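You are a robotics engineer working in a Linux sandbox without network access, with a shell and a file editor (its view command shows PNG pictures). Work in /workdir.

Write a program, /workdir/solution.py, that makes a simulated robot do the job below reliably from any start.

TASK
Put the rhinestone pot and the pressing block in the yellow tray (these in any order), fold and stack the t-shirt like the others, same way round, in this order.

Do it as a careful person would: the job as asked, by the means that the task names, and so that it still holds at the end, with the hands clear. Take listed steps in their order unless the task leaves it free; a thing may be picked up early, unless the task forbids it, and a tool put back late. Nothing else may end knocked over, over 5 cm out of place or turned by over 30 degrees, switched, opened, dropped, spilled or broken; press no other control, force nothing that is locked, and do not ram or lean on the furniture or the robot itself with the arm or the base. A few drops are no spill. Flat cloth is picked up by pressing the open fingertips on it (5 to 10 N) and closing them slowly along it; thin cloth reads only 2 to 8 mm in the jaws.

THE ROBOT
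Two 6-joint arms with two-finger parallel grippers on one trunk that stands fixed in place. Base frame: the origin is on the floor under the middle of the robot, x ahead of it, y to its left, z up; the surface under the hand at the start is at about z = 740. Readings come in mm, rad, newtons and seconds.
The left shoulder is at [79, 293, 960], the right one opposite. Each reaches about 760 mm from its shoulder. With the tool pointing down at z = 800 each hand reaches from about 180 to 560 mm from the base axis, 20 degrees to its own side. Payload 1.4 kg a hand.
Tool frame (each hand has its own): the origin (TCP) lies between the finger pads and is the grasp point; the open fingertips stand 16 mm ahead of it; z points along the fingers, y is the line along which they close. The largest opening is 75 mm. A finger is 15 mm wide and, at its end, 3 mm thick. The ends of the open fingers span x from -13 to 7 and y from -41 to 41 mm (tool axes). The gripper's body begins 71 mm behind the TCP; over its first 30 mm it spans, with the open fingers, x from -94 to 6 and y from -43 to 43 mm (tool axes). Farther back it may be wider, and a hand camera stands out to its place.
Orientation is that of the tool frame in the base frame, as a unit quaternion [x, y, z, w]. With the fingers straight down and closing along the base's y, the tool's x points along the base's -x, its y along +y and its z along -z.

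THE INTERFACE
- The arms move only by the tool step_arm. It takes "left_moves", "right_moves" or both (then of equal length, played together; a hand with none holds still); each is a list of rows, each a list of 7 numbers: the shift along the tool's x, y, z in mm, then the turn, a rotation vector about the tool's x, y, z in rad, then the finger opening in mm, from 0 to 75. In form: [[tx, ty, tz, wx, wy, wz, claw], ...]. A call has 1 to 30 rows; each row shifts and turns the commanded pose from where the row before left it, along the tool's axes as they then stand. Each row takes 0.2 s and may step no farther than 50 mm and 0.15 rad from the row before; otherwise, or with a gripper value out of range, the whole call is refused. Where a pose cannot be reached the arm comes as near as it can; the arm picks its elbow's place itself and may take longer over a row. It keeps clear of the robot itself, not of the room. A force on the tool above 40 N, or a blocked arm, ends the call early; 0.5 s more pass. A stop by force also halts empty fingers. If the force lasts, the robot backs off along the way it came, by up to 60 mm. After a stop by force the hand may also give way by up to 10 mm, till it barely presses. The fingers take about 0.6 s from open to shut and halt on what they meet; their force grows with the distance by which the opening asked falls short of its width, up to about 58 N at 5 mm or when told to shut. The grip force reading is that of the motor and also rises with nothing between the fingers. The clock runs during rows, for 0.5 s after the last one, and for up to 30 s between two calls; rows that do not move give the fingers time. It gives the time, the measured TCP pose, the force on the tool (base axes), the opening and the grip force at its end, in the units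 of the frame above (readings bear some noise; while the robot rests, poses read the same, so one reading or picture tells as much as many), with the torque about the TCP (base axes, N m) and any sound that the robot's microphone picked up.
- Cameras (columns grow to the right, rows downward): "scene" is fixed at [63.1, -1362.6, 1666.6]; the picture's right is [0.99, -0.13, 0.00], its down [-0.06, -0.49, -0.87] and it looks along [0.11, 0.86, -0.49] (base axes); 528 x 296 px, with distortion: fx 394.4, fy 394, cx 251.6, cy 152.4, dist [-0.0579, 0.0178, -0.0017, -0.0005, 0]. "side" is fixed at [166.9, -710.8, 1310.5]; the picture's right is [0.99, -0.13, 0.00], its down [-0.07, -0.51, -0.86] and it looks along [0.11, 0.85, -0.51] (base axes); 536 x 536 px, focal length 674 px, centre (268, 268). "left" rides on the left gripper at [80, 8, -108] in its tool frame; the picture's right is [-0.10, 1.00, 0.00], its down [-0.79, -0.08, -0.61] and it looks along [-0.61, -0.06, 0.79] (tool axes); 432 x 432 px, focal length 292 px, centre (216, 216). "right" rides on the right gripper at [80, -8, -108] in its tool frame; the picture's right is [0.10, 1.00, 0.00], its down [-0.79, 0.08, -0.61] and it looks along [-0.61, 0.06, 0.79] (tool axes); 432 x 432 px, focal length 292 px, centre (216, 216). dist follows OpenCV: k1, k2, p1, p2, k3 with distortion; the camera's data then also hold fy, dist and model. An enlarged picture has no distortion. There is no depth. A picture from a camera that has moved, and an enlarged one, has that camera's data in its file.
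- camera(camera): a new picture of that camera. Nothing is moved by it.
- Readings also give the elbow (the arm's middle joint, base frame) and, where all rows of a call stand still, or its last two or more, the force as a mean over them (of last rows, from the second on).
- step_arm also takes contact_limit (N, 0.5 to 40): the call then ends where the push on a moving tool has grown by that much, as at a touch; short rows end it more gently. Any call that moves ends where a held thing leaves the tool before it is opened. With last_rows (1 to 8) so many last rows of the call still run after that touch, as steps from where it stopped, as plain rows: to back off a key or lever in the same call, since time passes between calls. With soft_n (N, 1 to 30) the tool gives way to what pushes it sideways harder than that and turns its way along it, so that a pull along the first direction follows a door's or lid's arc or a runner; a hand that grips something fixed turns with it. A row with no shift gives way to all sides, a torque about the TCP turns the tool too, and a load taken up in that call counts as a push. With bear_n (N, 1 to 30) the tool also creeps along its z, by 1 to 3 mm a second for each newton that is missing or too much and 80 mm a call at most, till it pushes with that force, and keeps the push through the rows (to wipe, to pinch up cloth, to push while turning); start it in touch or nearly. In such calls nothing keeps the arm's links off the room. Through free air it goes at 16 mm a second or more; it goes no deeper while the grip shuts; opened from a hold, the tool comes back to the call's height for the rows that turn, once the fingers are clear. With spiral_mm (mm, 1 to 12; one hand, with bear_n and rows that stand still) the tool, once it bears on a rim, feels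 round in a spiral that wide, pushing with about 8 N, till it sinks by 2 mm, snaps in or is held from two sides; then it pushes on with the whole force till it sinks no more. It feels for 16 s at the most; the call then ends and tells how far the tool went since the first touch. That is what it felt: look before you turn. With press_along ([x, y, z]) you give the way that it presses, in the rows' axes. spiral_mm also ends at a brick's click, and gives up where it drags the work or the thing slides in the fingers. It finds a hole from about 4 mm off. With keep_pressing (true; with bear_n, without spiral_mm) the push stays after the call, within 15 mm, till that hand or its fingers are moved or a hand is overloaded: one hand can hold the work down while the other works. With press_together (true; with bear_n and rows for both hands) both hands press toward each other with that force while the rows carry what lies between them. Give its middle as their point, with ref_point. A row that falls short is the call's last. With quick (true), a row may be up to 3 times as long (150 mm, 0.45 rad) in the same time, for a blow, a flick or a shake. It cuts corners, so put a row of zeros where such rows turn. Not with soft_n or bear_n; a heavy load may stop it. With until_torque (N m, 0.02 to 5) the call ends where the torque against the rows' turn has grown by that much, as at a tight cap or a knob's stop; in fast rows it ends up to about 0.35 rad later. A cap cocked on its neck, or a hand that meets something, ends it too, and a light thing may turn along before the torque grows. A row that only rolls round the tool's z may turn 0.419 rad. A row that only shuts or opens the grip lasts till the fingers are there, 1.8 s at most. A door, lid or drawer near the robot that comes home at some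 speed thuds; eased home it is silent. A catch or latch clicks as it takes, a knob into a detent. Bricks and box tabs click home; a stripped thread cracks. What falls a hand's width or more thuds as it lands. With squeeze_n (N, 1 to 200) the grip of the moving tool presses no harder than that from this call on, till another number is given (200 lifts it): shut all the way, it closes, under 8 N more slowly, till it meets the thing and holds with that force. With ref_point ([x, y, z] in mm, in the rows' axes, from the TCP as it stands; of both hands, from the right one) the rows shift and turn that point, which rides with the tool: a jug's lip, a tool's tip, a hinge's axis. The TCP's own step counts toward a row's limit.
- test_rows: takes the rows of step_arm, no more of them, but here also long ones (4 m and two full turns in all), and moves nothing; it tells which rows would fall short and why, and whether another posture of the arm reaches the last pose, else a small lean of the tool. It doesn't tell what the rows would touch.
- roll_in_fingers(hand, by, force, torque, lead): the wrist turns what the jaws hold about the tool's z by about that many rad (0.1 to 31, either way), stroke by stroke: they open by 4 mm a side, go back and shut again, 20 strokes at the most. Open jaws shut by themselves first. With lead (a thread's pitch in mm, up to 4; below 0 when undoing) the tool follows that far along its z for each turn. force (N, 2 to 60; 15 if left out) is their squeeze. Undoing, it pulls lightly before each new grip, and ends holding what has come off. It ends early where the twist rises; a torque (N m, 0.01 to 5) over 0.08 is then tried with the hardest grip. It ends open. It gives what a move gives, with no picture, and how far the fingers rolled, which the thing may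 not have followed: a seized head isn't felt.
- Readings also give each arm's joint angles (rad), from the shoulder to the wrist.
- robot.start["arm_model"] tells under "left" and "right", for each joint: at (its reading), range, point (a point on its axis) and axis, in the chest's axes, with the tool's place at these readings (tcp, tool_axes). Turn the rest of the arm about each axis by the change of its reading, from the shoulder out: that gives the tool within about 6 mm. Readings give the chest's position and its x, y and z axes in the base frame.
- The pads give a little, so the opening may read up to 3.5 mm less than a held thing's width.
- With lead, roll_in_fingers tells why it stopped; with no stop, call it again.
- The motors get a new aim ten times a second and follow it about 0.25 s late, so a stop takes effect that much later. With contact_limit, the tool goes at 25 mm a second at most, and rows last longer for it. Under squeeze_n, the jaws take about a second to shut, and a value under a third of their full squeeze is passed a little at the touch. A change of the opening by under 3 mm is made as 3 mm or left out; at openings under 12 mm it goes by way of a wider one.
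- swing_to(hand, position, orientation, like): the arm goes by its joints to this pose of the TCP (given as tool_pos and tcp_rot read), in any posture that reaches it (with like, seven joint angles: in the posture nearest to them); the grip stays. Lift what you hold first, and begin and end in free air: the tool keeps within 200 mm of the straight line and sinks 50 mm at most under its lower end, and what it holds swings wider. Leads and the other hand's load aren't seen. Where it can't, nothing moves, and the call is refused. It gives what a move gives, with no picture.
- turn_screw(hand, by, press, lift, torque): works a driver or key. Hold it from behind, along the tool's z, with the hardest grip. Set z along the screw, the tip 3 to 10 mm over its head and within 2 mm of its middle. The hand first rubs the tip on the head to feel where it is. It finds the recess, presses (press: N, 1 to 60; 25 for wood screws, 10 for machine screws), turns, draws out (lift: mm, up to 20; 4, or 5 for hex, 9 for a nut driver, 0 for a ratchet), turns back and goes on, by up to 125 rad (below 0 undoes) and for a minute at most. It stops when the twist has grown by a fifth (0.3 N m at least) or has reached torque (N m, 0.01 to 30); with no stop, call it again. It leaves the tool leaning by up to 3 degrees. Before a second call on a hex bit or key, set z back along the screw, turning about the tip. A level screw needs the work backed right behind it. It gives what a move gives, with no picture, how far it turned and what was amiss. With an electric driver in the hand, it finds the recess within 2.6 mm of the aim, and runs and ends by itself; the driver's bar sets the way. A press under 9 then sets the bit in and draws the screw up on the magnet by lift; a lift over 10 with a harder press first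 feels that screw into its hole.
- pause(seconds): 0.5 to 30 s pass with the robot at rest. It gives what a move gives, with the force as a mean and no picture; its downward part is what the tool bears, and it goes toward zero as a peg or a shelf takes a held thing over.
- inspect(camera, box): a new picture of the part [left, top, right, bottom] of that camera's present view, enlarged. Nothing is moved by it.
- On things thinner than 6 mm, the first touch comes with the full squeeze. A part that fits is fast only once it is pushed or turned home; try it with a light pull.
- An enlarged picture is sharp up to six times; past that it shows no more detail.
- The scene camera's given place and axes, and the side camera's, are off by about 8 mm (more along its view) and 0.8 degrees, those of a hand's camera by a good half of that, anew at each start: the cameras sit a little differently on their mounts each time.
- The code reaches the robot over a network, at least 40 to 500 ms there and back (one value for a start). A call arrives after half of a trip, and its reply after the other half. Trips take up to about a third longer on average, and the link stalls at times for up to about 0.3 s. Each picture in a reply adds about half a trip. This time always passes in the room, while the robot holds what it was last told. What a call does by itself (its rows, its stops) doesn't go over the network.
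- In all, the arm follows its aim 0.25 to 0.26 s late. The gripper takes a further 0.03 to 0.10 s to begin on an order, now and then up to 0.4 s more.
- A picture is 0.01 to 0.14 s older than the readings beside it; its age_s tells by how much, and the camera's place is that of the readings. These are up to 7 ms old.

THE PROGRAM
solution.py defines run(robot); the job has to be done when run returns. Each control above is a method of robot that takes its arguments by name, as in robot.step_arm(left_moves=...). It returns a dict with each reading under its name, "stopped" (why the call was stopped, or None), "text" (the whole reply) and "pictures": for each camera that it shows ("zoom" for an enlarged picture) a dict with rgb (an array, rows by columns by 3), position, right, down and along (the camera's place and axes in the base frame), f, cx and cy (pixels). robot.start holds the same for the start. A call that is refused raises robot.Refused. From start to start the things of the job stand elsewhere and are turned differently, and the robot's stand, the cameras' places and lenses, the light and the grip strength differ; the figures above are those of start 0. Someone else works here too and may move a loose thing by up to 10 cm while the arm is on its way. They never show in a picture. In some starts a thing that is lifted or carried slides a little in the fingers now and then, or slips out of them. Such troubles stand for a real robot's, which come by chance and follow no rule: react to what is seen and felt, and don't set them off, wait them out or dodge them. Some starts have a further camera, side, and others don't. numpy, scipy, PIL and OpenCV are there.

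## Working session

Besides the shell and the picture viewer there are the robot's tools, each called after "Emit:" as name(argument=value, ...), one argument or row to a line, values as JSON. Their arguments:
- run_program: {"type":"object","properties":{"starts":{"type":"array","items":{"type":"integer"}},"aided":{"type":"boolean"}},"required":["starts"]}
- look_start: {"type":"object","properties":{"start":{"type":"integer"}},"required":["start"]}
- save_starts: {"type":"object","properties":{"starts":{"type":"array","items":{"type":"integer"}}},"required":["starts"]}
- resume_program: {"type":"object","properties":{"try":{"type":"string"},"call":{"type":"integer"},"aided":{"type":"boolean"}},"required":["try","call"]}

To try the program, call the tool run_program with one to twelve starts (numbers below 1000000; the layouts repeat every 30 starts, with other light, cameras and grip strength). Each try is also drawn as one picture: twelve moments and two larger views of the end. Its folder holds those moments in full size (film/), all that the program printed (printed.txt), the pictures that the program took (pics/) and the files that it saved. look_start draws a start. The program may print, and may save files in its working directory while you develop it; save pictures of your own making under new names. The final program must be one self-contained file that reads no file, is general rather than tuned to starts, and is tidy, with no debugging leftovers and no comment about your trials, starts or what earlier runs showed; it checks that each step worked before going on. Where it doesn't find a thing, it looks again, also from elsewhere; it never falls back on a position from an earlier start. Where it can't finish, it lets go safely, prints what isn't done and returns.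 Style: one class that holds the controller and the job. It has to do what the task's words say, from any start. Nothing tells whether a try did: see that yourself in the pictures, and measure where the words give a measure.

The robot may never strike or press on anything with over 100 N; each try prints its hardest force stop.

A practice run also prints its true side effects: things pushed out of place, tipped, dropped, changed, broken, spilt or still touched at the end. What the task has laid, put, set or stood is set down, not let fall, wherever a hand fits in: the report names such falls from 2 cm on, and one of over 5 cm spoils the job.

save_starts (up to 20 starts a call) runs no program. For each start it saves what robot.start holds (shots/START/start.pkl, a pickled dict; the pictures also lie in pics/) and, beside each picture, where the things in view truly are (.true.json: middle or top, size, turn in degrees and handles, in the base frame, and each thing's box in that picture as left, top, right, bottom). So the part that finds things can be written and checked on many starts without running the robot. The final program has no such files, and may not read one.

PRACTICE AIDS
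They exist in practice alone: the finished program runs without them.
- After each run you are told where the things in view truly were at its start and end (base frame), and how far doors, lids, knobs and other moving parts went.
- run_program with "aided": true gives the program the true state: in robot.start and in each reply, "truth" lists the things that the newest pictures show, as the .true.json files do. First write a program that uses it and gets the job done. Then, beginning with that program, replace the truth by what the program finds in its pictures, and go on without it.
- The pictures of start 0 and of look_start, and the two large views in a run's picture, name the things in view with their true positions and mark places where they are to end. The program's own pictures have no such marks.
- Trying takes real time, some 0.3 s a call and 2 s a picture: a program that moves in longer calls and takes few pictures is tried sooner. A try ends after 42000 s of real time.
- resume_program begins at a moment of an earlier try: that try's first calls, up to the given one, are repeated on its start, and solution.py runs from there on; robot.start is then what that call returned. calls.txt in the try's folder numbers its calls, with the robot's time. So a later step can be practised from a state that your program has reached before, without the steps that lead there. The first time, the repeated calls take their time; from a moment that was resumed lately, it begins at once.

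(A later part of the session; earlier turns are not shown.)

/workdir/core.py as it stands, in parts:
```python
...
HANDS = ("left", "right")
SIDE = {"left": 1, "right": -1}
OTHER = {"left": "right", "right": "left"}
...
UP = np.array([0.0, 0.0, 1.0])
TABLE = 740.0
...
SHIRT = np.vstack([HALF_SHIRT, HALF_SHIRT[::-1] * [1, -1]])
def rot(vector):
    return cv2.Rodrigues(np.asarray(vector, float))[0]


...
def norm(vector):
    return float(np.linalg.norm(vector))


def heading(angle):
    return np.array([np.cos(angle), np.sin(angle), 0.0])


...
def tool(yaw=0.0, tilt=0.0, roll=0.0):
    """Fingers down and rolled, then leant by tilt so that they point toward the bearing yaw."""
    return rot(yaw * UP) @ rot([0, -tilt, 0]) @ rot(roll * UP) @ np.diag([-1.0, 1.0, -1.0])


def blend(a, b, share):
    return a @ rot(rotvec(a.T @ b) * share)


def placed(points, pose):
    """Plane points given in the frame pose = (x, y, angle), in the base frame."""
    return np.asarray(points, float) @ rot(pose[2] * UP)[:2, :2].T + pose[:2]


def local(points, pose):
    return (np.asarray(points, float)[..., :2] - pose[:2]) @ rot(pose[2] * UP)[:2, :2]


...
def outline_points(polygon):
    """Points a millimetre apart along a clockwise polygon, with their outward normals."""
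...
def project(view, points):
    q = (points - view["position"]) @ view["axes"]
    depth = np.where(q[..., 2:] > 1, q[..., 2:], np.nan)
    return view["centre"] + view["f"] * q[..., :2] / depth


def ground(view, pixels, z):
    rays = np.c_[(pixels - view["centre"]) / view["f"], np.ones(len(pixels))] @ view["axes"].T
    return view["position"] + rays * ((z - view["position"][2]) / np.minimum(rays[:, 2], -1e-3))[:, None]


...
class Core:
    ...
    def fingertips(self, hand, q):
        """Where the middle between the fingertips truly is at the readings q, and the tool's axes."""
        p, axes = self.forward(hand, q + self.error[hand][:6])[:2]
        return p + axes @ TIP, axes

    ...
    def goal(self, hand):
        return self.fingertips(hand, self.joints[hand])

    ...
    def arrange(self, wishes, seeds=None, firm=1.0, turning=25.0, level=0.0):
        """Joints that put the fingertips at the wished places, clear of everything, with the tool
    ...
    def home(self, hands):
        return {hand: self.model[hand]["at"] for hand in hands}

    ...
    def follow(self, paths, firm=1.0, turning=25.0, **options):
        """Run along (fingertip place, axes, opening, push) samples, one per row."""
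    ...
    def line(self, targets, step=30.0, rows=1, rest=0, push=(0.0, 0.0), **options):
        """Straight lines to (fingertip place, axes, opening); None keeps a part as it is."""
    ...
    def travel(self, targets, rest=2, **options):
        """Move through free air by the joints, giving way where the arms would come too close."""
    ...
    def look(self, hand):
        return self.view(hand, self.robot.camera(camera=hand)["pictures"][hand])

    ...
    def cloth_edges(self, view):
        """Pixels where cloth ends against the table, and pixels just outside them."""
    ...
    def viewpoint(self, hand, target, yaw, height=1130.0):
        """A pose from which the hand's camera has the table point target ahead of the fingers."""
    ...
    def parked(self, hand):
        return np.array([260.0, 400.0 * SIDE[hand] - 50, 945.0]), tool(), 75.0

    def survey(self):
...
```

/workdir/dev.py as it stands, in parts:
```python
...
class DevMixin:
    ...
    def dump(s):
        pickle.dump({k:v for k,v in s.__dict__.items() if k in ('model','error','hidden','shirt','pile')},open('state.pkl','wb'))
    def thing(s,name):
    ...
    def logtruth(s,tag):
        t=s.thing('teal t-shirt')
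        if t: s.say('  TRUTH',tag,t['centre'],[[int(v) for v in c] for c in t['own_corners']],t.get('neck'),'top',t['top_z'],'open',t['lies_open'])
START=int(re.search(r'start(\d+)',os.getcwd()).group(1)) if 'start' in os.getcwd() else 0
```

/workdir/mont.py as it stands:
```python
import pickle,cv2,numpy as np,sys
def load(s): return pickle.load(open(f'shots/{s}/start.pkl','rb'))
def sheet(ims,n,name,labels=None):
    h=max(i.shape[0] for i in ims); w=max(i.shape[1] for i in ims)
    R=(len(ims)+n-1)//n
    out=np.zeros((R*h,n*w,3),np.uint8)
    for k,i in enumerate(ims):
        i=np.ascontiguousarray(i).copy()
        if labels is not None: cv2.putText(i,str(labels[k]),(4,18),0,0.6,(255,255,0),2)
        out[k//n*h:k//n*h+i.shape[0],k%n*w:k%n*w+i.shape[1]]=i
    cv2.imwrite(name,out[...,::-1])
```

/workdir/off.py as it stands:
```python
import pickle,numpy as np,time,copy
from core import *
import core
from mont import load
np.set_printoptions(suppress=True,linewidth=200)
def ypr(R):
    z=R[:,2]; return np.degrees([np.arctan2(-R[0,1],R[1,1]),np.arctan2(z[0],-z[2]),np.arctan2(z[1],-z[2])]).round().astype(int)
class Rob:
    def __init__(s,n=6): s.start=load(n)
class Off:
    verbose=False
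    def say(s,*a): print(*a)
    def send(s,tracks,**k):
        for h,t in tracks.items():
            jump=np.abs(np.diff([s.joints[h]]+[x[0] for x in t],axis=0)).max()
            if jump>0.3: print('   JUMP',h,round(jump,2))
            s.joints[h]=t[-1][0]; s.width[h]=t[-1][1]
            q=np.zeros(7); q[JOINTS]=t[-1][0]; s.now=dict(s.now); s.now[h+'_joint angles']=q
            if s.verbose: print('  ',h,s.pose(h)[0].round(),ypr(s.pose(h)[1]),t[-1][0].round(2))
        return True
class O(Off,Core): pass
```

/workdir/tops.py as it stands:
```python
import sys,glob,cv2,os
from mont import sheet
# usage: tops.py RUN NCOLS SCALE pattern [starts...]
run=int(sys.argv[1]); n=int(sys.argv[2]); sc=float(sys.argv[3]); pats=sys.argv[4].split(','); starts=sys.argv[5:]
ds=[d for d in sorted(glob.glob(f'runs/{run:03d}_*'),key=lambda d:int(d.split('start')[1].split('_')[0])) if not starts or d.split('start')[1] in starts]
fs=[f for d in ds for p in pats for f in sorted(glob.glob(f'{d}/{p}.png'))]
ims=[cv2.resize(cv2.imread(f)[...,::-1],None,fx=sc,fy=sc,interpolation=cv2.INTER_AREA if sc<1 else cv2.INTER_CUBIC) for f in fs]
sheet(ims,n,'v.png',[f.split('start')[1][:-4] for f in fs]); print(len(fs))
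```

```bash
cd /workdir && cat > t.py <<'E'
class X(DevMixin,Core):
    def boundary(s,views,z):
        found=[]
        for view in views:
            a,b=(ground(view,e,z)[:,:2] for e in s.cloth_edges(view))
            found.append(np.c_[a,(b-a)/np.linalg.norm(b-a,axis=1)[:,None]])
        return np.vstack(found)
    def align(s,edge,points,normals,pose):
        tree=cKDTree(np.c_[points,30*normals])
        for gate in (45,35,25,18,14,12):
            distance,index=tree.query(np.c_[local(edge,pose),30*local(edge[:,2:],pose*[0,0,1])])
            seen,index=edge[distance<gate],index[distance<gate]
            pose=least_squares(lambda x:((local(seen,x)-points[index])*normals[index]).sum(1),pose,loss='cauchy',f_scale=gate/6,x_scale=[1,1,0.005]).x
        return pose
    def border(s,edge,pose,axis,sign,near,span,gate=45):
        p,n=local(edge,pose),local(edge[:,2:],pose*[0,0,1])
        t=(p[:,1-axis]-span[0])/(span[1]-span[0])
        use=(sign*n[:,axis]>0.7)&(t>0)&(t<1)&(np.abs(p[:,axis]-near)<gate)
        if use.sum()<25: return np.array([near,near],float)
        t,v=t[use],p[use,axis]
        return least_squares(lambda x:x[0]*(1-t)+x[1]*t-v,[np.median(v)]*2,loss='soft_l1',f_scale=3).x
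    def scan(s,tag,spots):
        views=[]
        for hand,spot in spots:
            b=spot-[60,300*SIDE[hand]]
            s.travel({OTHER[hand]:s.parked(OTHER[hand])},rest=0)
            s.travel({hand:s.viewpoint(hand,spot,np.arctan2(b[1],b[0])*0.5)}); views.append(s.look(hand))
        s.save_mosaic(tag,views,np.mean([p for _,p in spots],0)); s.logtruth(tag); return views
    def save_mosaic(s,tag,views,spot,z=748,r=300):
        X,Y=np.meshgrid(spot[0]+np.arange(r,-r,-1.),spot[1]+np.arange(r,-r,-1.),indexing='ij'); tot=0;cnt=1e-9
        for v in views:
            px=np.nan_to_num(project(v,np.stack([X,Y,X*0+z],-1)),nan=-9).astype(np.float32)
            w=cv2.distanceTransform(np.pad(~s.hidden[v['hand']],1).astype(np.uint8),cv2.DIST_L2,3)[1:-1,1:-1]**4
            w=cv2.remap(w,px,None,cv2.INTER_LINEAR)[...,None]; tot=tot+w*cv2.remap(v['rgb'],px,None,cv2.INTER_CUBIC); cnt=cnt+w
        im=(tot/cnt).clip(0,255).astype(np.uint8)
        for k in range(-250,251,50):
            for j in range(-250,251,50): cv2.circle(im,(r+k,r+j),1,(255,0,0),-1)
        s.n+=1; cv2.imwrite(f't{s.n:02d}_{tag}.png',im[...,::-1])
    def pinch(s,grips,opening,level=300,push=5,height=0):
        q,fault=s.arrange({h:(np.r_[p,TABLE+3],a) for h,(p,a) in grips.items()},s.home(grips),level=level)
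        R={h:s.fingertips(h,q[h])[1] for h in q}
        at={h:np.r_[grips[h][0],TABLE+height+10*abs(R[h][2,0])] for h in q}
        s.travel({h:(at[h]+60*UP,R[h],opening) for h in at},rest=0)
        s.line({h:(at[h]+12*UP,R[h],None) for h in at},step=20,rest=1)
        s.line({h:(at[h]+2*UP,R[h],None) for h in at},rows=3,rest=2,push=(0,push))
        before={h:s.pose(h) for h in at}
        s.line({h:(None,None,0.0) for h in at},rows=3,push=(push,push))
        return before
    def side(s,sd,line,goal_y):
        own='left' if sd>0 else 'right'; oth=OTHER[own]; opening=40
        held={own:np.array([325,222*sd]),oth:np.array([max(35,262-s.shirt[0]),137*sd])}
        before=s.pinch({h:(placed(m+[0,sd*opening/2],s.shirt),tool(s.shirt[2],rad(25 if h==own else 0))) for h,m in held.items()},opening)
        now={h:s.pose(h)[0] for h in held}; R0={h:s.goal(h)[1] for h in held}
        mat={h:local(p-sd*a[:,1]*opening/2,s.shirt) for h,(p,a) in before.items()}
        s.say('  mat',{h:mat[h].round() for h in mat},'now',{h:local(now[h],s.shirt).round() for h in held})
        shift=np.mean([now[h][:2]-placed(mat[h],s.shirt) for h in held],0)
        s.shirt=s.shirt+np.r_[shift,0]
        drag=max(0,sd*(goal_y-s.shirt[1])); out=heading(s.shirt[2]+sd*np.pi/2)
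        def spot(h,v,z): return np.r_[placed([mat[h][0],sd*v],s.shirt),TABLE+4+z]
        v={h:sd*mat[h][1] for h in held}; f={h:np.interp(mat[h][0],[0,430],line) for h in held}; r={h:v[h]-f[h] for h in held}
        if drag>10:
            lift={h:0.6*v[h] for h in held}
            s.line({h:(spot(h,v[h]-0.6*lift[h],lift[h]),R0[h],None) for h in held})
            s.shirt=s.shirt+np.r_[out[:2]*drag,0]
            s.line({h:(spot(h,v[h]-0.36*lift[h],lift[h]),R0[h],None) for h in held},step=20,rest=1)
            s.shot('drag'); s.say('  want',s.shirt.round(2))
            first=rad(80)
        else: first=rad(30)
        def at(h,th): return spot(h,f[h]+r[h]*np.cos(th),0.8*r[h]*np.sin(th)+9*th/np.pi)
        s.line({h:(at(h,first),R0[h],None) for h in held},rows=2)
        R1={own:R0[own],oth:rot(heading(s.shirt[2])*sd*rad(30))@R0[oth]}
        ts=np.r_[np.linspace(0,1,11)[1:],1]
        s.follow({h:[(at(h,first+(np.pi-first)*t),blend(R0[h],R1[h],min(1,1.3*t)),0.0,0.0) for t in ts] for h in held})
        s.line({h:(None,None,30.0) for h in held})
        s.line({h:(s.goal(h)[0]+45*UP-45*s.goal(h)[1][:,2],None,None) for h in held},step=25)
        s.travel({h:s.parked(h) for h in held},rest=0)
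    def halve(s,V):
        opening=40; th=s.shirt[2]; ahead=heading(th)
        grips={h:(placed([opening/2-7,SIDE[h]*V['v']],s.shirt),tool(th-SIDE[h]*np.pi/2,rad(30))) for h in HANDS}
        before=s.pinch(grips,opening); s.shot('hem')
        u={h:local(before[h][0],s.shirt)[0]+opening/2 for h in HANDS}; R0={h:s.goal(h)[1] for h in HANDS}
        s.say('  mat',u,'now',{h:local(s.pose(h)[0],s.shirt).round() for h in HANDS})
        def spot(h,a,z): return np.r_[placed([a,SIDE[h]*V['v']],s.shirt),TABLE+4+z]
        s.line({h:(spot(h,u[h]+10,70),R0[h],None) for h in HANDS})
        s.shirt=s.shirt+np.r_[ahead[:2]*(150-s.shirt[0]),0]
        s.line({h:(spot(h,u[h]+80,170),R0[h],None) for h in HANDS},step=20,rest=1)
        s.shot('pull'); s.say('  want',s.shirt.round(2))
        s.line({h:(spot(h,250,165),R0[h],None) for h in HANDS})
        s.line({h:(spot(h,345,105),R0[h],None) for h in HANDS})
        s.line({h:(spot(h,440-u[h],22),R0[h],None) for h in HANDS},step=25,rest=1); s.shot('half')
        s.line({h:(None,None,30.0) for h in HANDS})
        s.line({h:(s.goal(h)[0]+30*UP+15*ahead-40*s.goal(h)[1][:,2],None,None) for h in HANDS},step=25)
        s.travel({h:s.parked(h) for h in HANDS},rest=0)
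    def stack(s,V):
        h='right'; th=s.packet[2]; ahead=heading(th); opening=V['open']
        def lean(yaw,tilt,roll): return tool(yaw,rad(tilt),rad(roll))
        R0=lean(th,V['lean'],90)
        s.pinch({h:(placed([opening/2*np.cos(rad(V['lean']))-8,0],s.packet),R0)},opening,level=0,height=0)
        s.shot('edge',at=s.packet[:2],r=200)
        p=s.goal(h)[0]
        s.line({h:(p+50*UP+15*ahead,None,None)})
        s.line({h:(p+255*UP+40*ahead,lean(th,15,90),None)}); s.shot('hang',at=s.packet[:2])
        psi=s.pile[2]
        mid=np.r_[400,-300,1035]
        a=s.goal(h)[0]; n=28
        s.follow({h:[(a+(mid-a)*min(1,2*t),lean(th+(psi-th)*t,15+10*t,90-180*t),0.0,0.0) for t in np.arange(1,n+1)/n]})
        def spot(a,z): return np.r_[placed([a,0],s.pile),782+z]
        s.line({h:(spot(100,255),lean(psi,45,-90),None)},rest=2); s.shot('over',at=s.pile[:2])
        s.line({h:(spot(100,205),lean(psi,45,-90),None)},step=20)
        s.line({h:(spot(-20,100),lean(psi,40,-90),None)},step=20); s.shot('lay',at=s.pile[:2])
        s.line({h:(spot(-95,18),lean(psi,35,-90),None)},step=20,rest=2); s.shot('laid',at=s.pile[:2])
        s.line({h:(None,None,40.0)})
        s.line({h:(s.goal(h)[0]-50*s.goal(h)[1][:,2]-15*heading(psi),None,None)},step=20)
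        s.line({h:(s.goal(h)[0]+70*UP,None,None)})
def variant():
    k=START%30
    return dict(v=(65,72)[k%2],open=(45,60)[k//2%2],lean=(10,25)[k//4%2])
def run(robot):
    d=X(robot); V=variant(); d.say(os.getcwd(),V)
    d.survey(); d.dump(); d.logtruth('start')
    d.scan('pile',[('right',placed([200,-390],d.shirt))])
    t=max([x for x in d.truth if x['name'].startswith('folded')],key=lambda x:x['centre'][2])
    d.pile=np.r_[t['centre'][:2],rad(t['yaw']+90)]; d.say('pile',d.pile)
    d.travel({h:d.parked(h) for h in HANDS},rest=0)
    d.side(1,[96,96],-22)
    edge=d.boundary(d.scan('one',[('left',placed([140,-30],d.shirt)),('right',placed([350,-60],d.shirt))]),TABLE+4)
    P,N=outline_points(SHIRT); keep=P[:,1]<70
    d.say('expected',d.shirt.round(2)); d.shirt=d.align(edge,P[keep],N[keep],d.shirt)
    left=d.border(edge,d.shirt,1,1,95,(0,430)); d.say('seen',d.shirt.round(2),'left',left.round())
    d.travel({h:d.parked(h) for h in HANDS},rest=0)
    d.side(-1,96-0.5*(left-94.5),100)
    edge=d.boundary(d.scan('two',[('left',placed([140,0],d.shirt)),('right',placed([350,0],d.shirt))]),TABLE+5)
    left,right=(d.border(edge,d.shirt,1,k,95*k,(0,430)) for k in (1,-1)); hem=d.border(edge,d.shirt,0,-1,0,(-80,80))
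    d.say('left',left.round(),'right',right.round(),'hem',hem.round())
    c=(left+right)/2; d.shirt=np.r_[placed([hem.mean(),c[0]],d.shirt),d.shirt[2]+(c[1]-c[0])/430]; d.say('strip',d.shirt.round(2))
    d.travel({h:d.parked(h) for h in HANDS},rest=0)
    d.halve(V)
    edge=d.boundary(d.scan('three',[('right',placed([340,0],d.shirt))]),TABLE+10)
    left,right=(d.border(edge,d.shirt,1,k,95*k,(230,430)) for k in (1,-1)); fold=d.border(edge,d.shirt,0,-1,223,(-80,80),70); far=d.border(edge,d.shirt,0,1,445,(-80,80),70)
    d.say('left',left.round(),'right',right.round(),'fold',fold.round(),'far',far.round())
    d.packet=np.r_[placed([fold.mean(),(left[0]+right[0])/2],d.shirt),d.shirt[2]-(fold[1]-fold[0])/160]; d.say('packet',d.packet.round(2)); d.dump()
    d.stack(V)
    d.scan('end',[('right',d.pile[:2])])
E
sed -i "s/'shirt','pile')/'shirt','pile','packet','blocks','joints','aim','drag','width')/" dev.py
cat core.py dev.py t.py > solution.py
cat > o2.py <<'E'
import os,sys
os.makedirs('/tmp/start6',exist_ok=True)
src=open('solution.py').read(); 
from off import Off,Rob,np
os.chdir('/tmp/start6'); G={}; exec(src,G); os.chdir('/workdir')
class Y(Off,G['X']):
    def shot(s,*a,**k): pass
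for x0,cy,pile in ((312,-170,(474,-576,0.38)),(212,-170,(400,-580,0)),(312,-70,(534,-450,0.4)),(212,-20,(393,-414,-0.28))):
    print('==',x0,cy)
    os.chdir('/workdir'); R=Rob(); os.chdir('/tmp/start6'); d=Y(R); d.shirt=np.array([x0,cy,0.]); d.pile=np.array(pile,float)
    d.verbose=len(sys.argv)>1 and x0==312 and cy==-170
    V=dict(v=65,open=50,lean=20)
    d.travel({h:d.parked(h) for h in G['HANDS']}); print('s1'); d.side(1,[96,96],-22); print('s2'); d.side(-1,[96,96],100); print('h'); d.halve(V)
    d.packet=np.r_[G['placed']([223,0],d.shirt),0]; print('st'); d.stack(V)
E
time python3 o2.py v
```

```text
== 312 -170
   left [260. 350. 945.] [0 0 0] [-0.2  -0.1   1.99  1.24  1.57 -0.2 ]
   right [ 260. -450.  945.] [0 0 0] [-0.56  0.05  1.85  1.24  1.57 -0.56]
s1
   left [637.  72. 805.] [-1 31 -1] [0.41 1.32 0.4  0.9  1.76 0.35]
   right [347. -13. 800.] [0 0 0] [0.72 0.76 1.44 0.94 1.57 0.72]
   left [637.  72. 757.] [-1 30 -1] [0.41 1.41 0.4  0.83 1.77 0.35]
   right [347. -13. 752.] [0 0 0] [0.72 0.85 1.49 0.8  1.57 0.72]
   left [637.  72. 747.] [-1 30  0] [0.41 1.43 0.4  0.82 1.77 0.35]
   right [347. -13. 742.] [0 0 0] [0.72 0.87 1.5  0.78 1.57 0.72]
   left [637.  72. 747.] [-1 30  0] [0.41 1.43 0.4  0.82 1.77 0.35]
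   right [347. -13. 742.] [0 0 0] [0.72 0.87 1.5  0.78 1.57 0.72]
  mat {'left': array([325., 222.]), 'right': array([ 35., 137.])} now {'left': array([325., 242.]), 'right': array([ 35., 157.])}
   left [636.  -8. 877.] [-4 42 -9] [0.53 1.23 0.4  0.81 1.81 0.42]
   right [347. -62. 826.] [0 0 0] [0.63 0.61 1.58 0.95 1.57 0.63]
   left [637. 152. 877.] [-1 30 -1] [0.28 1.11 0.54 0.98 1.7  0.23]
   right [347.  85. 826.] [0 0 0] [0.87 1.09 0.72 1.33 1.57 0.87]
  want [312.13 -22.     0.  ]
   left [637.  96. 847.] [-1 32 -2] [0.37 1.18 0.53 0.9  1.74 0.31]
   right [347.  81. 780.] [0 0 1] [0.86 1.08 0.92 1.13 1.56 0.86]
   FAULT 11 [array([637., -35., 802.]), array([347.,  38., 768.])]
   FAULT 12 [array([637., -44., 786.]), array([347.,  35., 763.])]
   FAULT 13 [array([637., -50., 770.]), array([347.,  34., 758.])]
   FAULT 14 [array([637., -52., 753.]), array([347.,  33., 753.])]
   FAULT 14 [array([637., -52., 753.]), array([347.,  33., 753.])]
   left [636. -51. 753.] [ -6  40 -15] [0.56 1.47 0.4  0.56 1.74 0.48]
   right [347.  33. 753.] [-1  7 34] [0.64 0.69 1.98 0.01 1.17 0.77]
   left [636. -51. 753.] [ -6  40 -15] [0.56 1.47 0.4  0.56 1.74 0.48]
   right [347.  33. 753.] [-1  7 34] [0.64 0.69 1.98 0.01 1.17 0.77]
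   left [608. -42. 832.] [ -6  40 -15] [0.58 1.1  0.83 0.5  1.75 0.49]
   right [342.   8. 835.] [-1  7 34] [0.59 0.43 2.   0.28 1.15 0.72]
   left [260. 350. 945.] [0 0 0] [-0.2  -0.1   1.99  1.24  1.57 -0.2 ]
   right [ 260. -450.  945.] [0 0 0] [-0.56  0.05  1.85  1.24  1.57 -0.56]
s2
   left [ 347. -179.  803.] [-5 19 -4] [1.05 1.3  0.4  1.22 1.82 0.95]
   right [ 637. -264.  804.] [ 0 28  0] [0.07 1.03 0.96 0.67 1.6  0.06]
   left [ 347. -179.  755.] [-5 18 -2] [1.06 1.39 0.4  1.16 1.83 0.95]
   right [ 637. -264.  756.] [ 0 25  0] [0.07 1.16 0.89 0.65 1.6  0.06]
   left [ 347. -179.  745.] [-5 18 -2] [1.06 1.41 0.4  1.14 1.83 0.95]
   right [ 637. -264.  746.] [ 0 25  0] [0.07 1.18 0.9  0.63 1.6  0.06]
   left [ 347. -179.  745.] [-5 18 -2] [1.06 1.41 0.4  1.14 1.83 0.95]
   right [ 637. -264.  746.] [ 0 25  0] [0.07 1.18 0.9  0.63 1.6  0.06]
  mat {'left': array([  37., -137.]), 'right': array([ 325., -222.])} now {'right': array([ 325., -242.]), 'left': array([  35., -157.])}
   right [ 636. -247.  796.] [ 0 25  0] [0.1  1.11 0.83 0.76 1.61 0.09]
   left [ 348. -173.  762.] [-5 18 -2] [1.05 1.32 0.52 1.11 1.82 0.94]
   right [636. -12. 753.] [ 2 35  6] [0.49 1.44 0.4  0.72 1.76 0.43]
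   JUMP left 0.33
   left [348. -97. 753.] [ -5  21 -32] [ 0.84  0.71  1.94 -0.13  1.46  0.88]
   right [636. -12. 753.] [ 2 35  6] [0.49 1.44 0.4  0.72 1.76 0.43]
   left [348. -97. 753.] [ -5  21 -32] [ 0.84  0.71  1.94 -0.13  1.46  0.88]
   right [610. -16. 835.] [ 2 35  6] [0.51 1.12 0.71 0.73 1.77 0.44]
   left [334. -74. 834.] [ -5  21 -32] [0.83 0.43 2.   0.09 1.46 0.87]
   left [260. 350. 945.] [0 0 0] [-0.2  -0.1   1.99  1.24  1.57 -0.2 ]
   right [ 260. -450.  945.] [0 0 0] [-0.56  0.05  1.85  1.24  1.57 -0.56]
h
   left [324.  23. 805.] [-90   0 -30] [ 0.7   0.38  2.08  0.33  1.18 -0.8 ]
   right [ 324. -107.  805.] [90  0 30] [ 0.48  0.25  2.26  0.38  1.11 -1.03]
   left [324.  23. 757.] [-90   0 -30] [ 0.7   0.51  2.13  0.15  1.18 -0.8 ]
   right [ 324. -107.  757.] [90  0 30] [ 0.48  0.39  2.31  0.18  1.11 -1.03]
   left [324.  23. 747.] [-90   0 -30] [ 0.7   0.54  2.14  0.11  1.18 -0.8 ]
   right [ 324. -107.  747.] [90  0 30] [ 0.48  0.43  2.32  0.13  1.11 -1.03]
   left [324.  23. 747.] [-90   0 -30] [ 0.7   0.54  2.14  0.11  1.18 -0.8 ]
   right [ 324. -107.  747.] [90  0 30] [ 0.48  0.43  2.32  0.13  1.11 -1.03]
  mat {'left': np.float64(33.00026188735427), 'right': np.float64(33.000279302223475)} now {'left': array([13., 65.]), 'right': array([ 13., -65.])}
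   left [354.  23. 814.] [-90   0 -30] [ 0.64  0.44  1.95  0.42  1.16 -0.86]
   right [ 354. -107.  814.] [90  0 30] [ 0.44  0.32  2.12  0.47  1.1  -1.08]
   left [263.  23. 914.] [-90   0 -30] [ 0.83  0.03  2.04  0.67  1.23 -0.67]
   right [ 263. -107.  914.] [90  0 30] [ 0.59 -0.16  2.21  0.79  1.14 -0.91]
  want [150.   -41.97   0.  ]
   left [400.  23. 909.] [-90   0 -30] [ 0.58  0.45  1.52  0.87  1.14 -0.93]
   right [ 400. -107.  909.] [90  0 30] [ 0.38  0.32  1.69  0.92  1.09 -1.13]
   left [495.  23. 849.] [-90   0 -30] [ 0.47  0.86  1.09  0.94  1.11 -1.04]
   right [ 495. -107.  849.] [90  0 30] [ 0.31  0.74  1.29  0.94  1.07 -1.22]
   left [557.  23. 766.] [-90   0 -30] [ 0.42  1.31  0.56  1.05  1.1  -1.09]
   right [ 557. -107.  766.] [90  0 30] [ 0.27  1.13  0.91  0.96  1.07 -1.26]
   left [557.  23. 766.] [-90   0 -30] [ 0.42  1.31  0.56  1.05  1.1  -1.09]
   right [ 557. -107.  766.] [90  0 30] [ 0.27  1.13  0.91  0.96  1.07 -1.26]
   left [572.  43. 831.] [-89   3 -31] [ 0.37  1.26  0.4   1.21  1.09 -1.12]
   right [ 572. -127.  831.] [90  0 30] [ 0.23  1.17  0.56  1.28  1.06 -1.31]
   left [260. 350. 945.] [0 0 0] [-0.2  -0.1   1.99  1.24  1.57 -0.2 ]
   right [ 260. -450.  945.] [0 0 0] [-0.56  0.05  1.85  1.24  1.57 -0.56]
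st
   right [388. -42. 800.] [90 20  0] [ 0.84  0.6   1.77  0.53  1.83 -0.76]
   right [388. -42. 752.] [90 20  0] [ 0.84  0.71  1.81  0.38  1.83 -0.76]
   right [388. -42. 742.] [90 20  0] [ 0.84  0.74  1.82  0.35  1.83 -0.76]
   right [388. -42. 742.] [90 20  0] [ 0.84  0.74  1.82  0.35  1.83 -0.76]
   right [403. -42. 792.] [90 20  0] [ 0.82  0.65  1.73  0.52  1.82 -0.79]
   right [428. -42. 997.] [90 15  0] [ 0.75  0.68  0.81  1.46  1.75 -0.84]
   right [ 400. -300. 1035.] [-68  23  10] [-0.23 -0.01  1.64  1.15  1.33  1.  ]
   JUMP right 0.33
   right [ 567. -539. 1037.] [-69  47  18] [-0.68  0.96  0.4   1.22  0.91  0.74]
   right [ 567. -539.  987.] [-68  43  20] [-0.68  1.03  0.42  1.22  0.91  0.67]
   right [ 455. -583.  882.] [-68  38  17] [-0.88  0.8   1.22  0.87  0.91  0.4 ]
   right [ 386. -611.  800.] [-68  33  15] [-1.01  0.87  1.39  0.76  0.97  0.22]
   right [ 386. -611.  800.] [-68  33  15] [-1.01  0.87  1.39  0.76  0.97  0.22]
   right [ 345. -627.  841.] [-68  33  15] [-1.11  0.8   1.34  0.95  0.96  0.1 ]
   right [ 345. -627.  911.] [-68  33  15] [-1.11  0.73  1.16  1.18  0.96  0.11]
== 212 -170
s1
  mat {'left': array([325., 222.]), 'right': array([ 50., 137.])} now {'left': array([325., 242.]), 'right': array([ 50., 157.])}
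  want [212. -22.   0.]
s2
  mat {'left': array([  45., -138.]), 'right': array([ 325., -222.])} now {'right': array([ 325., -242.]), 'left': array([  50., -157.])}
   JUMP left 0.43
h
  mat {'left': np.float64(33.37313098511967), 'right': np.float64(33.37400615032334)} now {'left': array([13., 65.]), 'right': array([ 13., -65.])}
  want [150.  -41.7   0. ]
st
== 312 -70
s1
  mat {'left': array([325., 222.]), 'right': array([ 35., 137.])} now {'left': array([325., 242.]), 'right': array([ 35., 157.])}
  want [312. -22.   0.]
   FAULT 16 [array([637., -50., 770.]), array([347.,  34., 758.])]
   FAULT 17 [array([637., -52., 753.]), array([347.,  33., 753.])]
   FAULT 17 [array([637., -52., 753.]), array([347.,  33., 753.])]
s2
  mat {'left': array([  37., -137.]), 'right': array([ 325., -222.])} now {'right': array([ 325., -242.]), 'left': array([  35., -157.])}
   JUMP left 0.33
h
  mat {'left': np.float64(33.00026182684121), 'right': np.float64(33.00027931919476)} now {'left': array([13., 65.]), 'right': array([ 13., -65.])}
  want [150.   -41.97   0.  ]
st
== 212 -20
s1
  mat {'left': array([325., 222.]), 'right': array([ 50., 137.])} now {'left': array([325., 242.]), 'right': array([ 50., 157.])}
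s2
  mat {'left': array([  50., -137.]), 'right': array([ 325., -222.])} now {'right': array([ 325., -242.]), 'left': array([  50., -157.])}
   JUMP left 0.33
h
  mat {'left': np.float64(33.459217544370915), 'right': np.float64(33.459948435003156)} now {'left': array([13., 65.]), 'right': array([ 13., -65.])}
  want [150. -20.   0.]
st
real	0m32.447s
user	0m32.396s
sys	0m0.067s
```

Emit:
run_program(
  starts=[7,25,3,4,6,1,13,19,26,10,0,16],
  aided=true,
)

```text
start 7: the program ran to its end; ended at 198 s after 100 calls; force stops 0; side effects: none; picture: runs/011_start7/film.png
truly, at the start (base frame, mm): rhinestone pot middle [365.0, 263.0, 756.0], turned 100.0 degrees; yellow tray top [587.0, 168.0, 744.0], turned -90.0 degrees; pressing block middle [417.0, 172.0, 753.0], turned 12.0 degrees; teal t-shirt middle [543.0, -170.0, 742.0], its own corners (two of the hem, then the upper outer ends) [[312.0, -337.0, 742.0], [312.0, -4.0, 742.0], [658.0, 82.0, 743.0], [658.0, -422.0, 743.0]], the middle of its top edge [746.0, -170.0, 742.0], 100% lying open; yellow tray middle [587.0, 168.0, 752.0], turned -90.0 degrees
truly, at the end (base frame, mm): rhinestone pot middle [365.0, 263.0, 756.0], turned 100.0 degrees; yellow tray top [587.0, 168.0, 744.0], turned -90.0 degrees; pressing block middle [417.0, 172.0, 753.0], turned 12.0 degrees; teal t-shirt middle [483.0, -569.0, 803.0], its own corners (two of the hem, then the upper outer ends) [[530.0, -537.0, 783.0], [505.0, -564.0, 783.0], [542.0, -556.0, 792.0], [547.0, -576.0, 792.0]], the middle of its top edge [590.0, -567.0, 813.0], 24% lying open; folded teal t-shirt middle [474.0, -576.0, 771.0], turned -68.0 degrees; folded teal t-shirt middle [486.0, -578.0, 750.0], turned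 -71.0 degrees; yellow tray middle [587.0, 168.0, 752.0], turned -90.0 degrees

start 25: the program ran to its end; ended at 214 s after 100 calls; force stops 0; side effects: none; picture: runs/011_start25/film.png
truly, at the start (base frame, mm): rhinestone pot middle [448.0, 155.0, 756.0], turned 12.0 degrees; yellow tray top [587.0, 168.0, 744.0], turned -90.0 degrees; pressing block middle [350.0, 262.0, 753.0], turned -175.0 degrees; teal t-shirt middle [543.0, -170.0, 742.0], its own corners (two of the hem, then the upper outer ends) [[312.0, -337.0, 742.0], [312.0, -4.0, 742.0], [658.0, 82.0, 743.0], [658.0, -422.0, 743.0]], the middle of its top edge [746.0, -170.0, 742.0], 100% lying open; yellow tray middle [587.0, 168.0, 752.0], turned -90.0 degrees
truly, at the end (base frame, mm): rhinestone pot middle [448.0, 155.0, 756.0], turned 12.0 degrees; yellow tray top [587.0, 168.0, 744.0], turned -90.0 degrees; pressing block middle [350.0, 262.0, 753.0], turned -175.0 degrees; teal t-shirt middle [444.0, -508.0, 799.0], its own corners (two of the hem, then the upper outer ends) [[525.0, -443.0, 783.0], [535.0, -550.0, 785.0], [472.0, -487.0, 793.0], [461.0, -554.0, 803.0]], the middle of its top edge [543.0, -506.0, 790.0], 25% lying open; folded teal t-shirt middle [457.0, -516.0, 771.0], turned -91.0 degrees; folded teal t-shirt middle [467.0, -526.0, 750.0], turned -94.0 degrees; yellow tray middle [587.0, 168.0, 752.0], turned -90.0 degrees

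start 3: the program ran to its end; ended at 218 s after 97 calls; force stops 0; side effects: none; picture: runs/011_start3/film.png
truly, at the start (base frame, mm): rhinestone pot middle [350.0, 287.0, 756.0], turned -122.0 degrees; yellow tray top [487.0, 318.0, 744.0], turned -90.0 degrees; pressing block middle [293.0, 425.0, 753.0], turned -49.0 degrees; teal t-shirt middle [443.0, -20.0, 742.0], its own corners (two of the hem, then the upper outer ends) [[212.0, -187.0, 742.0], [212.0, 146.0, 742.0], [558.0, 232.0, 743.0], [558.0, -272.0, 743.0]], the middle of its top edge [646.0, -20.0, 742.0], 100% lying open; yellow tray middle [487.0, 318.0, 752.0], turned -90.0 degrees
truly, at the end (base frame, mm): rhinestone pot middle [350.0, 287.0, 756.0], turned -122.0 degrees; yellow tray top [487.0, 318.0, 744.0], turned -90.0 degrees; pressing block middle [293.0, 425.0, 753.0], turned -49.0 degrees; teal t-shirt middle [463.0, -418.0, 798.0], its own corners (two of the hem, then the upper outer ends) [[566.0, -365.0, 786.0], [510.0, -482.0, 783.0], [476.0, -399.0, 802.0], [482.0, -453.0, 805.0]], the middle of its top edge [579.0, -434.0, 800.0], 26% lying open; yellow tray middle [487.0, 318.0, 752.0], turned -90.0 degrees; folded teal t-shirt middle [509.0, -414.0, 771.0], turned -96.0 degrees; folded teal t-shirt middle [518.0, -428.0, 750.0], turned -99.0 degrees

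start 4: the program ran to its end; ended at 230 s after 97 calls; force stops 0; side effects: none; picture: runs/011_start4/film.png
truly, at the start (base frame, mm): rhinestone pot middle [345.0, 410.0, 756.0], turned 151.0 degrees; yellow tray top [487.0, 318.0, 744.0], turned -90.0 degrees; pressing block middle [311.0, 236.0, 753.0], turned -24.0 degrees; teal t-shirt middle [443.0, -20.0, 742.0], its own corners (two of the hem, then the upper outer ends) [[212.0, -187.0, 742.0], [212.0, 146.0, 742.0], [558.0, 232.0, 743.0], [558.0, -272.0, 743.0]], the middle of its top edge [646.0, -20.0, 742.0], 100% lying open; yellow tray middle [487.0, 318.0, 752.0], turned -90.0 degrees
truly, at the end (base frame, mm): rhinestone pot middle [345.0, 410.0, 756.0], turned 151.0 degrees; yellow tray top [487.0, 318.0, 744.0], turned -90.0 degrees; pressing block middle [311.0, 236.0, 753.0], turned -24.0 degrees; teal t-shirt middle [434.0, -426.0, 802.0], its own corners (two of the hem, then the upper outer ends) [[493.0, -414.0, 783.0], [445.0, -462.0, 783.0], [492.0, -408.0, 793.0], [476.0, -445.0, 782.0]], the middle of its top edge [533.0, -457.0, 778.0], 25% lying open; folded teal t-shirt middle [416.0, -431.0, 771.0], turned -97.0 degrees; folded teal t-shirt middle [425.0, -446.0, 750.0], turned -100.0 degrees; yellow tray middle [487.0, 318.0, 752.0], turned -90.0 degrees

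start 6: the program ran to its end; ended at 215 s after 100 calls; force stops 0; side effects: none; picture: runs/011_start6/film.png
truly, at the start (base frame, mm): rhinestone pot middle [507.0, 419.0, 756.0], turned -152.0 degrees; yellow tray top [587.0, 268.0, 744.0], turned -90.0 degrees; pressing block middle [425.0, 195.0, 753.0], turned -82.0 degrees; teal t-shirt middle [543.0, -70.0, 742.0], its own corners (two of the hem, then the upper outer ends) [[312.0, -237.0, 742.0], [312.0, 96.0, 742.0], [658.0, 182.0, 743.0], [658.0, -322.0, 743.0]], the middle of its top edge [746.0, -70.0, 742.0], 100% lying open; yellow tray middle [587.0, 268.0, 752.0], turned -90.0 degrees
truly, at the end (base frame, mm): rhinestone pot middle [507.0, 419.0, 756.0], turned -152.0 degrees; yellow tray top [587.0, 268.0, 744.0], turned -90.0 degrees; pressing block middle [425.0, 195.0, 753.0], turned -82.0 degrees; teal t-shirt middle [476.0, -440.0, 803.0], its own corners (two of the hem, then the upper outer ends) [[528.0, -408.0, 784.0], [547.0, -485.0, 783.0], [537.0, -385.0, 797.0], [536.0, -382.0, 783.0]], the middle of its top edge [564.0, -433.0, 788.0], 25% lying open; folded teal t-shirt middle [470.0, -454.0, 771.0], turned -66.0 degrees; folded teal t-shirt middle [483.0, -458.0, 750.0], turned -69.0 degrees; yellow tray middle [587.0, 268.0, 752.0], turned -90.0 degrees

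start 1: the program ran to its end; ended at 206 s after 100 calls; force stops 0; side effects: none; picture: runs/011_start1/film.png
truly, at the start (base frame, mm): rhinestone pot middle [299.0, 292.0, 756.0], turned 113.0 degrees; yellow tray top [482.0, 294.0, 744.0], turned 62.0 degrees; pressing block middle [327.0, 201.0, 753.0], turned -105.0 degrees; teal t-shirt middle [493.0, -70.0, 742.0], its own corners (two of the hem, then the upper outer ends) [[262.0, -237.0, 742.0], [262.0, 96.0, 742.0], [608.0, 182.0, 743.0], [608.0, -322.0, 743.0]], the middle of its top edge [696.0, -70.0, 742.0], 100% lying open; yellow tray middle [482.0, 294.0, 752.0], turned 62.0 degrees
truly, at the end (base frame, mm): rhinestone pot middle [299.0, 292.0, 756.0], turned 113.0 degrees; yellow tray top [482.0, 294.0, 744.0], turned 62.0 degrees; pressing block middle [327.0, 201.0, 753.0], turned -105.0 degrees; teal t-shirt middle [461.0, -431.0, 799.0], its own corners (two of the hem, then the upper outer ends) [[565.0, -399.0, 784.0], [540.0, -502.0, 796.0], [497.0, -401.0, 798.0], [477.0, -465.0, 808.0]], the middle of its top edge [560.0, -444.0, 791.0], 25% lying open; folded teal t-shirt middle [472.0, -455.0, 771.0], turned -106.0 degrees; folded teal t-shirt middle [479.0, -466.0, 750.0], turned -108.0 degrees; yellow tray middle [482.0, 294.0, 752.0], turned 62.0 degrees

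start 13: the program ran to its end; ended at 250 s after 100 calls; force stops 0; side effects: none; picture: runs/011_start13/film.png
truly, at the start (base frame, mm): rhinestone pot middle [338.0, 358.0, 756.0], turned -160.0 degrees; yellow tray top [537.0, 268.0, 744.0], turned -90.0 degrees; pressing block middle [410.0, 357.0, 753.0], turned 80.0 degrees; teal t-shirt middle [493.0, -70.0, 742.0], its own corners (two of the hem, then the upper outer ends) [[262.0, -237.0, 742.0], [262.0, 96.0, 742.0], [608.0, 182.0, 743.0], [608.0, -322.0, 743.0]], the middle of its top edge [696.0, -70.0, 742.0], 100% lying open; yellow tray middle [537.0, 268.0, 752.0], turned -90.0 degrees
truly, at the end (base frame, mm): rhinestone pot middle [338.0, 358.0, 756.0], turned -160.0 degrees; yellow tray top [537.0, 268.0, 744.0], turned -90.0 degrees; pressing block middle [410.0, 357.0, 753.0], turned 80.0 degrees; teal t-shirt middle [511.0, -443.0, 803.0], its own corners (two of the hem, then the upper outer ends) [[554.0, -421.0, 785.0], [520.0, -451.0, 783.0], [585.0, -435.0, 796.0], [565.0, -477.0, 783.0]], the middle of its top edge [603.0, -466.0, 784.0], 24% lying open; folded teal t-shirt middle [502.0, -451.0, 771.0], turned -100.0 degrees; folded teal t-shirt middle [510.0, -465.0, 750.0], turned -103.0 degrees; yellow tray middle [537.0, 268.0, 752.0], turned -90.0 degrees

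start 19: the program ran to its end; ended at 211 s after 104 calls; force stops 1, the hardest at 51 N; side effects: none; picture: runs/011_start19/film.png
truly, at the start (base frame, mm): rhinestone pot middle [405.0, 402.0, 756.0], turned -50.0 degrees; yellow tray top [487.0, 268.0, 744.0], turned -90.0 degrees; pressing block middle [323.0, 227.0, 753.0], turned -8.0 degrees; teal t-shirt middle [443.0, -70.0, 742.0], its own corners (two of the hem, then the upper outer ends) [[212.0, -237.0, 742.0], [212.0, 96.0, 742.0], [558.0, 182.0, 743.0], [558.0, -322.0, 743.0]], the middle of its top edge [646.0, -70.0, 742.0], 100% lying open; yellow tray middle [487.0, 268.0, 752.0], turned -90.0 degrees
truly, at the end (base frame, mm): rhinestone pot middle [405.0, 402.0, 756.0], turned -50.0 degrees; yellow tray top [487.0, 268.0, 744.0], turned -90.0 degrees; pressing block middle [323.0, 227.0, 753.0], turned -8.0 degrees; teal t-shirt middle [509.0, -392.0, 788.0], its own corners (two of the hem, then the upper outer ends) [[418.0, -551.0, 795.0], [517.0, -476.0, 790.0], [476.0, -358.0, 759.0], [503.0, -404.0, 786.0]], the middle of its top edge [456.0, -331.0, 744.0], 24% lying open; folded teal t-shirt middle [491.0, -462.0, 771.0], turned -79.0 degrees; folded teal t-shirt middle [504.0, -462.0, 750.0], turned -82.0 degrees; yellow tray middle [487.0, 268.0, 752.0], turned -90.0 degrees

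start 26: the program ran to its end; ended at 196 s after 97 calls; force stops 0; side effects: none; picture: runs/011_start26/film.png
truly, at the start (base frame, mm): rhinestone pot middle [394.0, 427.0, 756.0], turned 132.0 degrees; yellow tray top [537.0, 318.0, 744.0], turned -90.0 degrees; pressing block middle [300.0, 198.0, 753.0], turned -113.0 degrees; teal t-shirt middle [493.0, -20.0, 742.0], its own corners (two of the hem, then the upper outer ends) [[262.0, -187.0, 742.0], [262.0, 146.0, 742.0], [608.0, 232.0, 743.0], [608.0, -272.0, 743.0]], the middle of its top edge [696.0, -20.0, 742.0], 100% lying open; yellow tray middle [537.0, 318.0, 752.0], turned -90.0 degrees
truly, at the end (base frame, mm): rhinestone pot middle [394.0, 427.0, 756.0], turned 132.0 degrees; yellow tray top [537.0, 318.0, 744.0], turned -90.0 degrees; pressing block middle [301.0, 204.0, 753.0], turned -112.0 degrees; teal t-shirt middle [359.0, -423.0, 800.0], its own corners (two of the hem, then the upper outer ends) [[474.0, -363.0, 795.0], [451.0, -464.0, 783.0], [376.0, -394.0, 803.0], [391.0, -453.0, 810.0]], the middle of its top edge [465.0, -385.0, 784.0], 25% lying open; folded teal t-shirt middle [404.0, -428.0, 771.0], turned -81.0 degrees; folded teal t-shirt middle [417.0, -429.0, 750.0], turned -84.0 degrees; yellow tray middle [537.0, 318.0, 752.0], turned -90.0 degrees

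start 10: the program ran to its end; ended at 205 s after 100 calls; force stops 0; side effects: none; picture: runs/011_start10/film.png
truly, at the start (base frame, mm): rhinestone pot middle [259.0, 252.0, 756.0], turned -107.0 degrees; yellow tray top [487.0, 218.0, 744.0], turned -90.0 degrees; pressing block middle [323.0, 155.0, 753.0], turned 10.0 degrees; teal t-shirt middle [443.0, -120.0, 742.0], its own corners (two of the hem, then the upper outer ends) [[212.0, -287.0, 742.0], [212.0, 46.0, 742.0], [558.0, 132.0, 743.0], [558.0, -372.0, 743.0]], the middle of its top edge [646.0, -120.0, 742.0], 100% lying open; yellow tray middle [487.0, 218.0, 752.0], turned -90.0 degrees
truly, at the end (base frame, mm): rhinestone pot middle [259.0, 252.0, 756.0], turned -107.0 degrees; yellow tray top [487.0, 218.0, 744.0], turned -90.0 degrees; pressing block middle [323.0, 155.0, 753.0], turned 10.0 degrees; teal t-shirt middle [435.0, -489.0, 800.0], its own corners (two of the hem, then the upper outer ends) [[506.0, -438.0, 787.0], [507.0, -543.0, 792.0], [480.0, -461.0, 799.0], [510.0, -451.0, 783.0]], the middle of its top edge [529.0, -489.0, 788.0], 26% lying open; folded teal t-shirt middle [455.0, -500.0, 771.0], turned -86.0 degrees; folded teal t-shirt middle [469.0, -504.0, 750.0], turned -88.0 degrees; yellow tray middle [487.0, 218.0, 752.0], turned -90.0 degrees

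start 0: the program ran to its end; ended at 227 s after 100 calls; force stops 0; side effects: none; picture: runs/011_start0/film.png
truly, at the start (base frame, mm): rhinestone pot middle [247.0, 198.0, 756.0], turned -102.0 degrees; yellow tray top [487.0, 168.0, 744.0], turned -90.0 degrees; pressing block middle [283.0, 103.0, 753.0], turned 147.0 degrees; teal t-shirt middle [443.0, -170.0, 742.0], its own corners (two of the hem, then the upper outer ends) [[212.0, -337.0, 742.0], [212.0, -4.0, 742.0], [558.0, 82.0, 743.0], [558.0, -422.0, 743.0]], the middle of its top edge [646.0, -170.0, 742.0], 100% lying open; yellow tray middle [487.0, 168.0, 752.0], turned -90.0 degrees
truly, at the end (base frame, mm): rhinestone pot middle [247.0, 198.0, 756.0], turned -102.0 degrees; yellow tray top [487.0, 168.0, 744.0], turned -90.0 degrees; pressing block middle [283.0, 103.0, 753.0], turned 147.0 degrees; teal t-shirt middle [415.0, -584.0, 801.0], its own corners (two of the hem, then the upper outer ends) [[425.0, -542.0, 785.0], [433.0, -577.0, 783.0], [477.0, -529.0, 782.0], [478.0, -567.0, 785.0]], the middle of its top edge [518.0, -556.0, 794.0], 26% lying open; folded teal t-shirt middle [419.0, -584.0, 771.0], turned -62.0 degrees; folded teal t-shirt middle [431.0, -589.0, 750.0], turned -65.0 degrees; yellow tray middle [487.0, 168.0, 752.0], turned -90.0 degrees

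start 16: the program ran to its end; ended at 238 s after 100 calls; force stops 0; side effects: none; picture: runs/011_start16/film.png
truly, at the start (base frame, mm): rhinestone pot middle [349.0, 362.0, 756.0], turned 116.0 degrees; yellow tray top [587.0, 268.0, 744.0], turned -90.0 degrees; pressing block middle [416.0, 182.0, 753.0], turned -94.0 degrees; teal t-shirt middle [543.0, -70.0, 742.0], its own corners (two of the hem, then the upper outer ends) [[312.0, -237.0, 742.0], [312.0, 96.0, 742.0], [658.0, 182.0, 743.0], [658.0, -322.0, 743.0]], the middle of its top edge [746.0, -70.0, 742.0], 100% lying open; yellow tray middle [587.0, 268.0, 752.0], turned -90.0 degrees
truly, at the end (base frame, mm): rhinestone pot middle [349.0, 362.0, 756.0], turned 116.0 degrees; yellow tray top [587.0, 268.0, 744.0], turned -90.0 degrees; pressing block middle [416.0, 182.0, 753.0], turned -94.0 degrees; teal t-shirt middle [509.0, -456.0, 802.0], its own corners (two of the hem, then the upper outer ends) [[580.0, -432.0, 783.0], [534.0, -487.0, 783.0], [565.0, -436.0, 805.0], [555.0, -487.0, 806.0]], the middle of its top edge [593.0, -492.0, 793.0], 23% lying open; folded teal t-shirt middle [519.0, -469.0, 771.0], turned -96.0 degrees; folded teal t-shirt middle [528.0, -484.0, 750.0], turned -99.0 degrees; yellow tray middle [587.0, 268.0, 752.0], turned -90.0 degrees
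```

```bash
cd /workdir && ls runs | tail -14 && python3 tops.py 11 6 0.5 't*two,t*three,t*end' 0 1 3 4 6 7 10 13
```

```text
010_start6
010_start7
011_start0
011_start1
011_start10
011_start13
011_start16
011_start19
011_start25
011_start26
011_start3
011_start4
011_start6
011_start7
24
```

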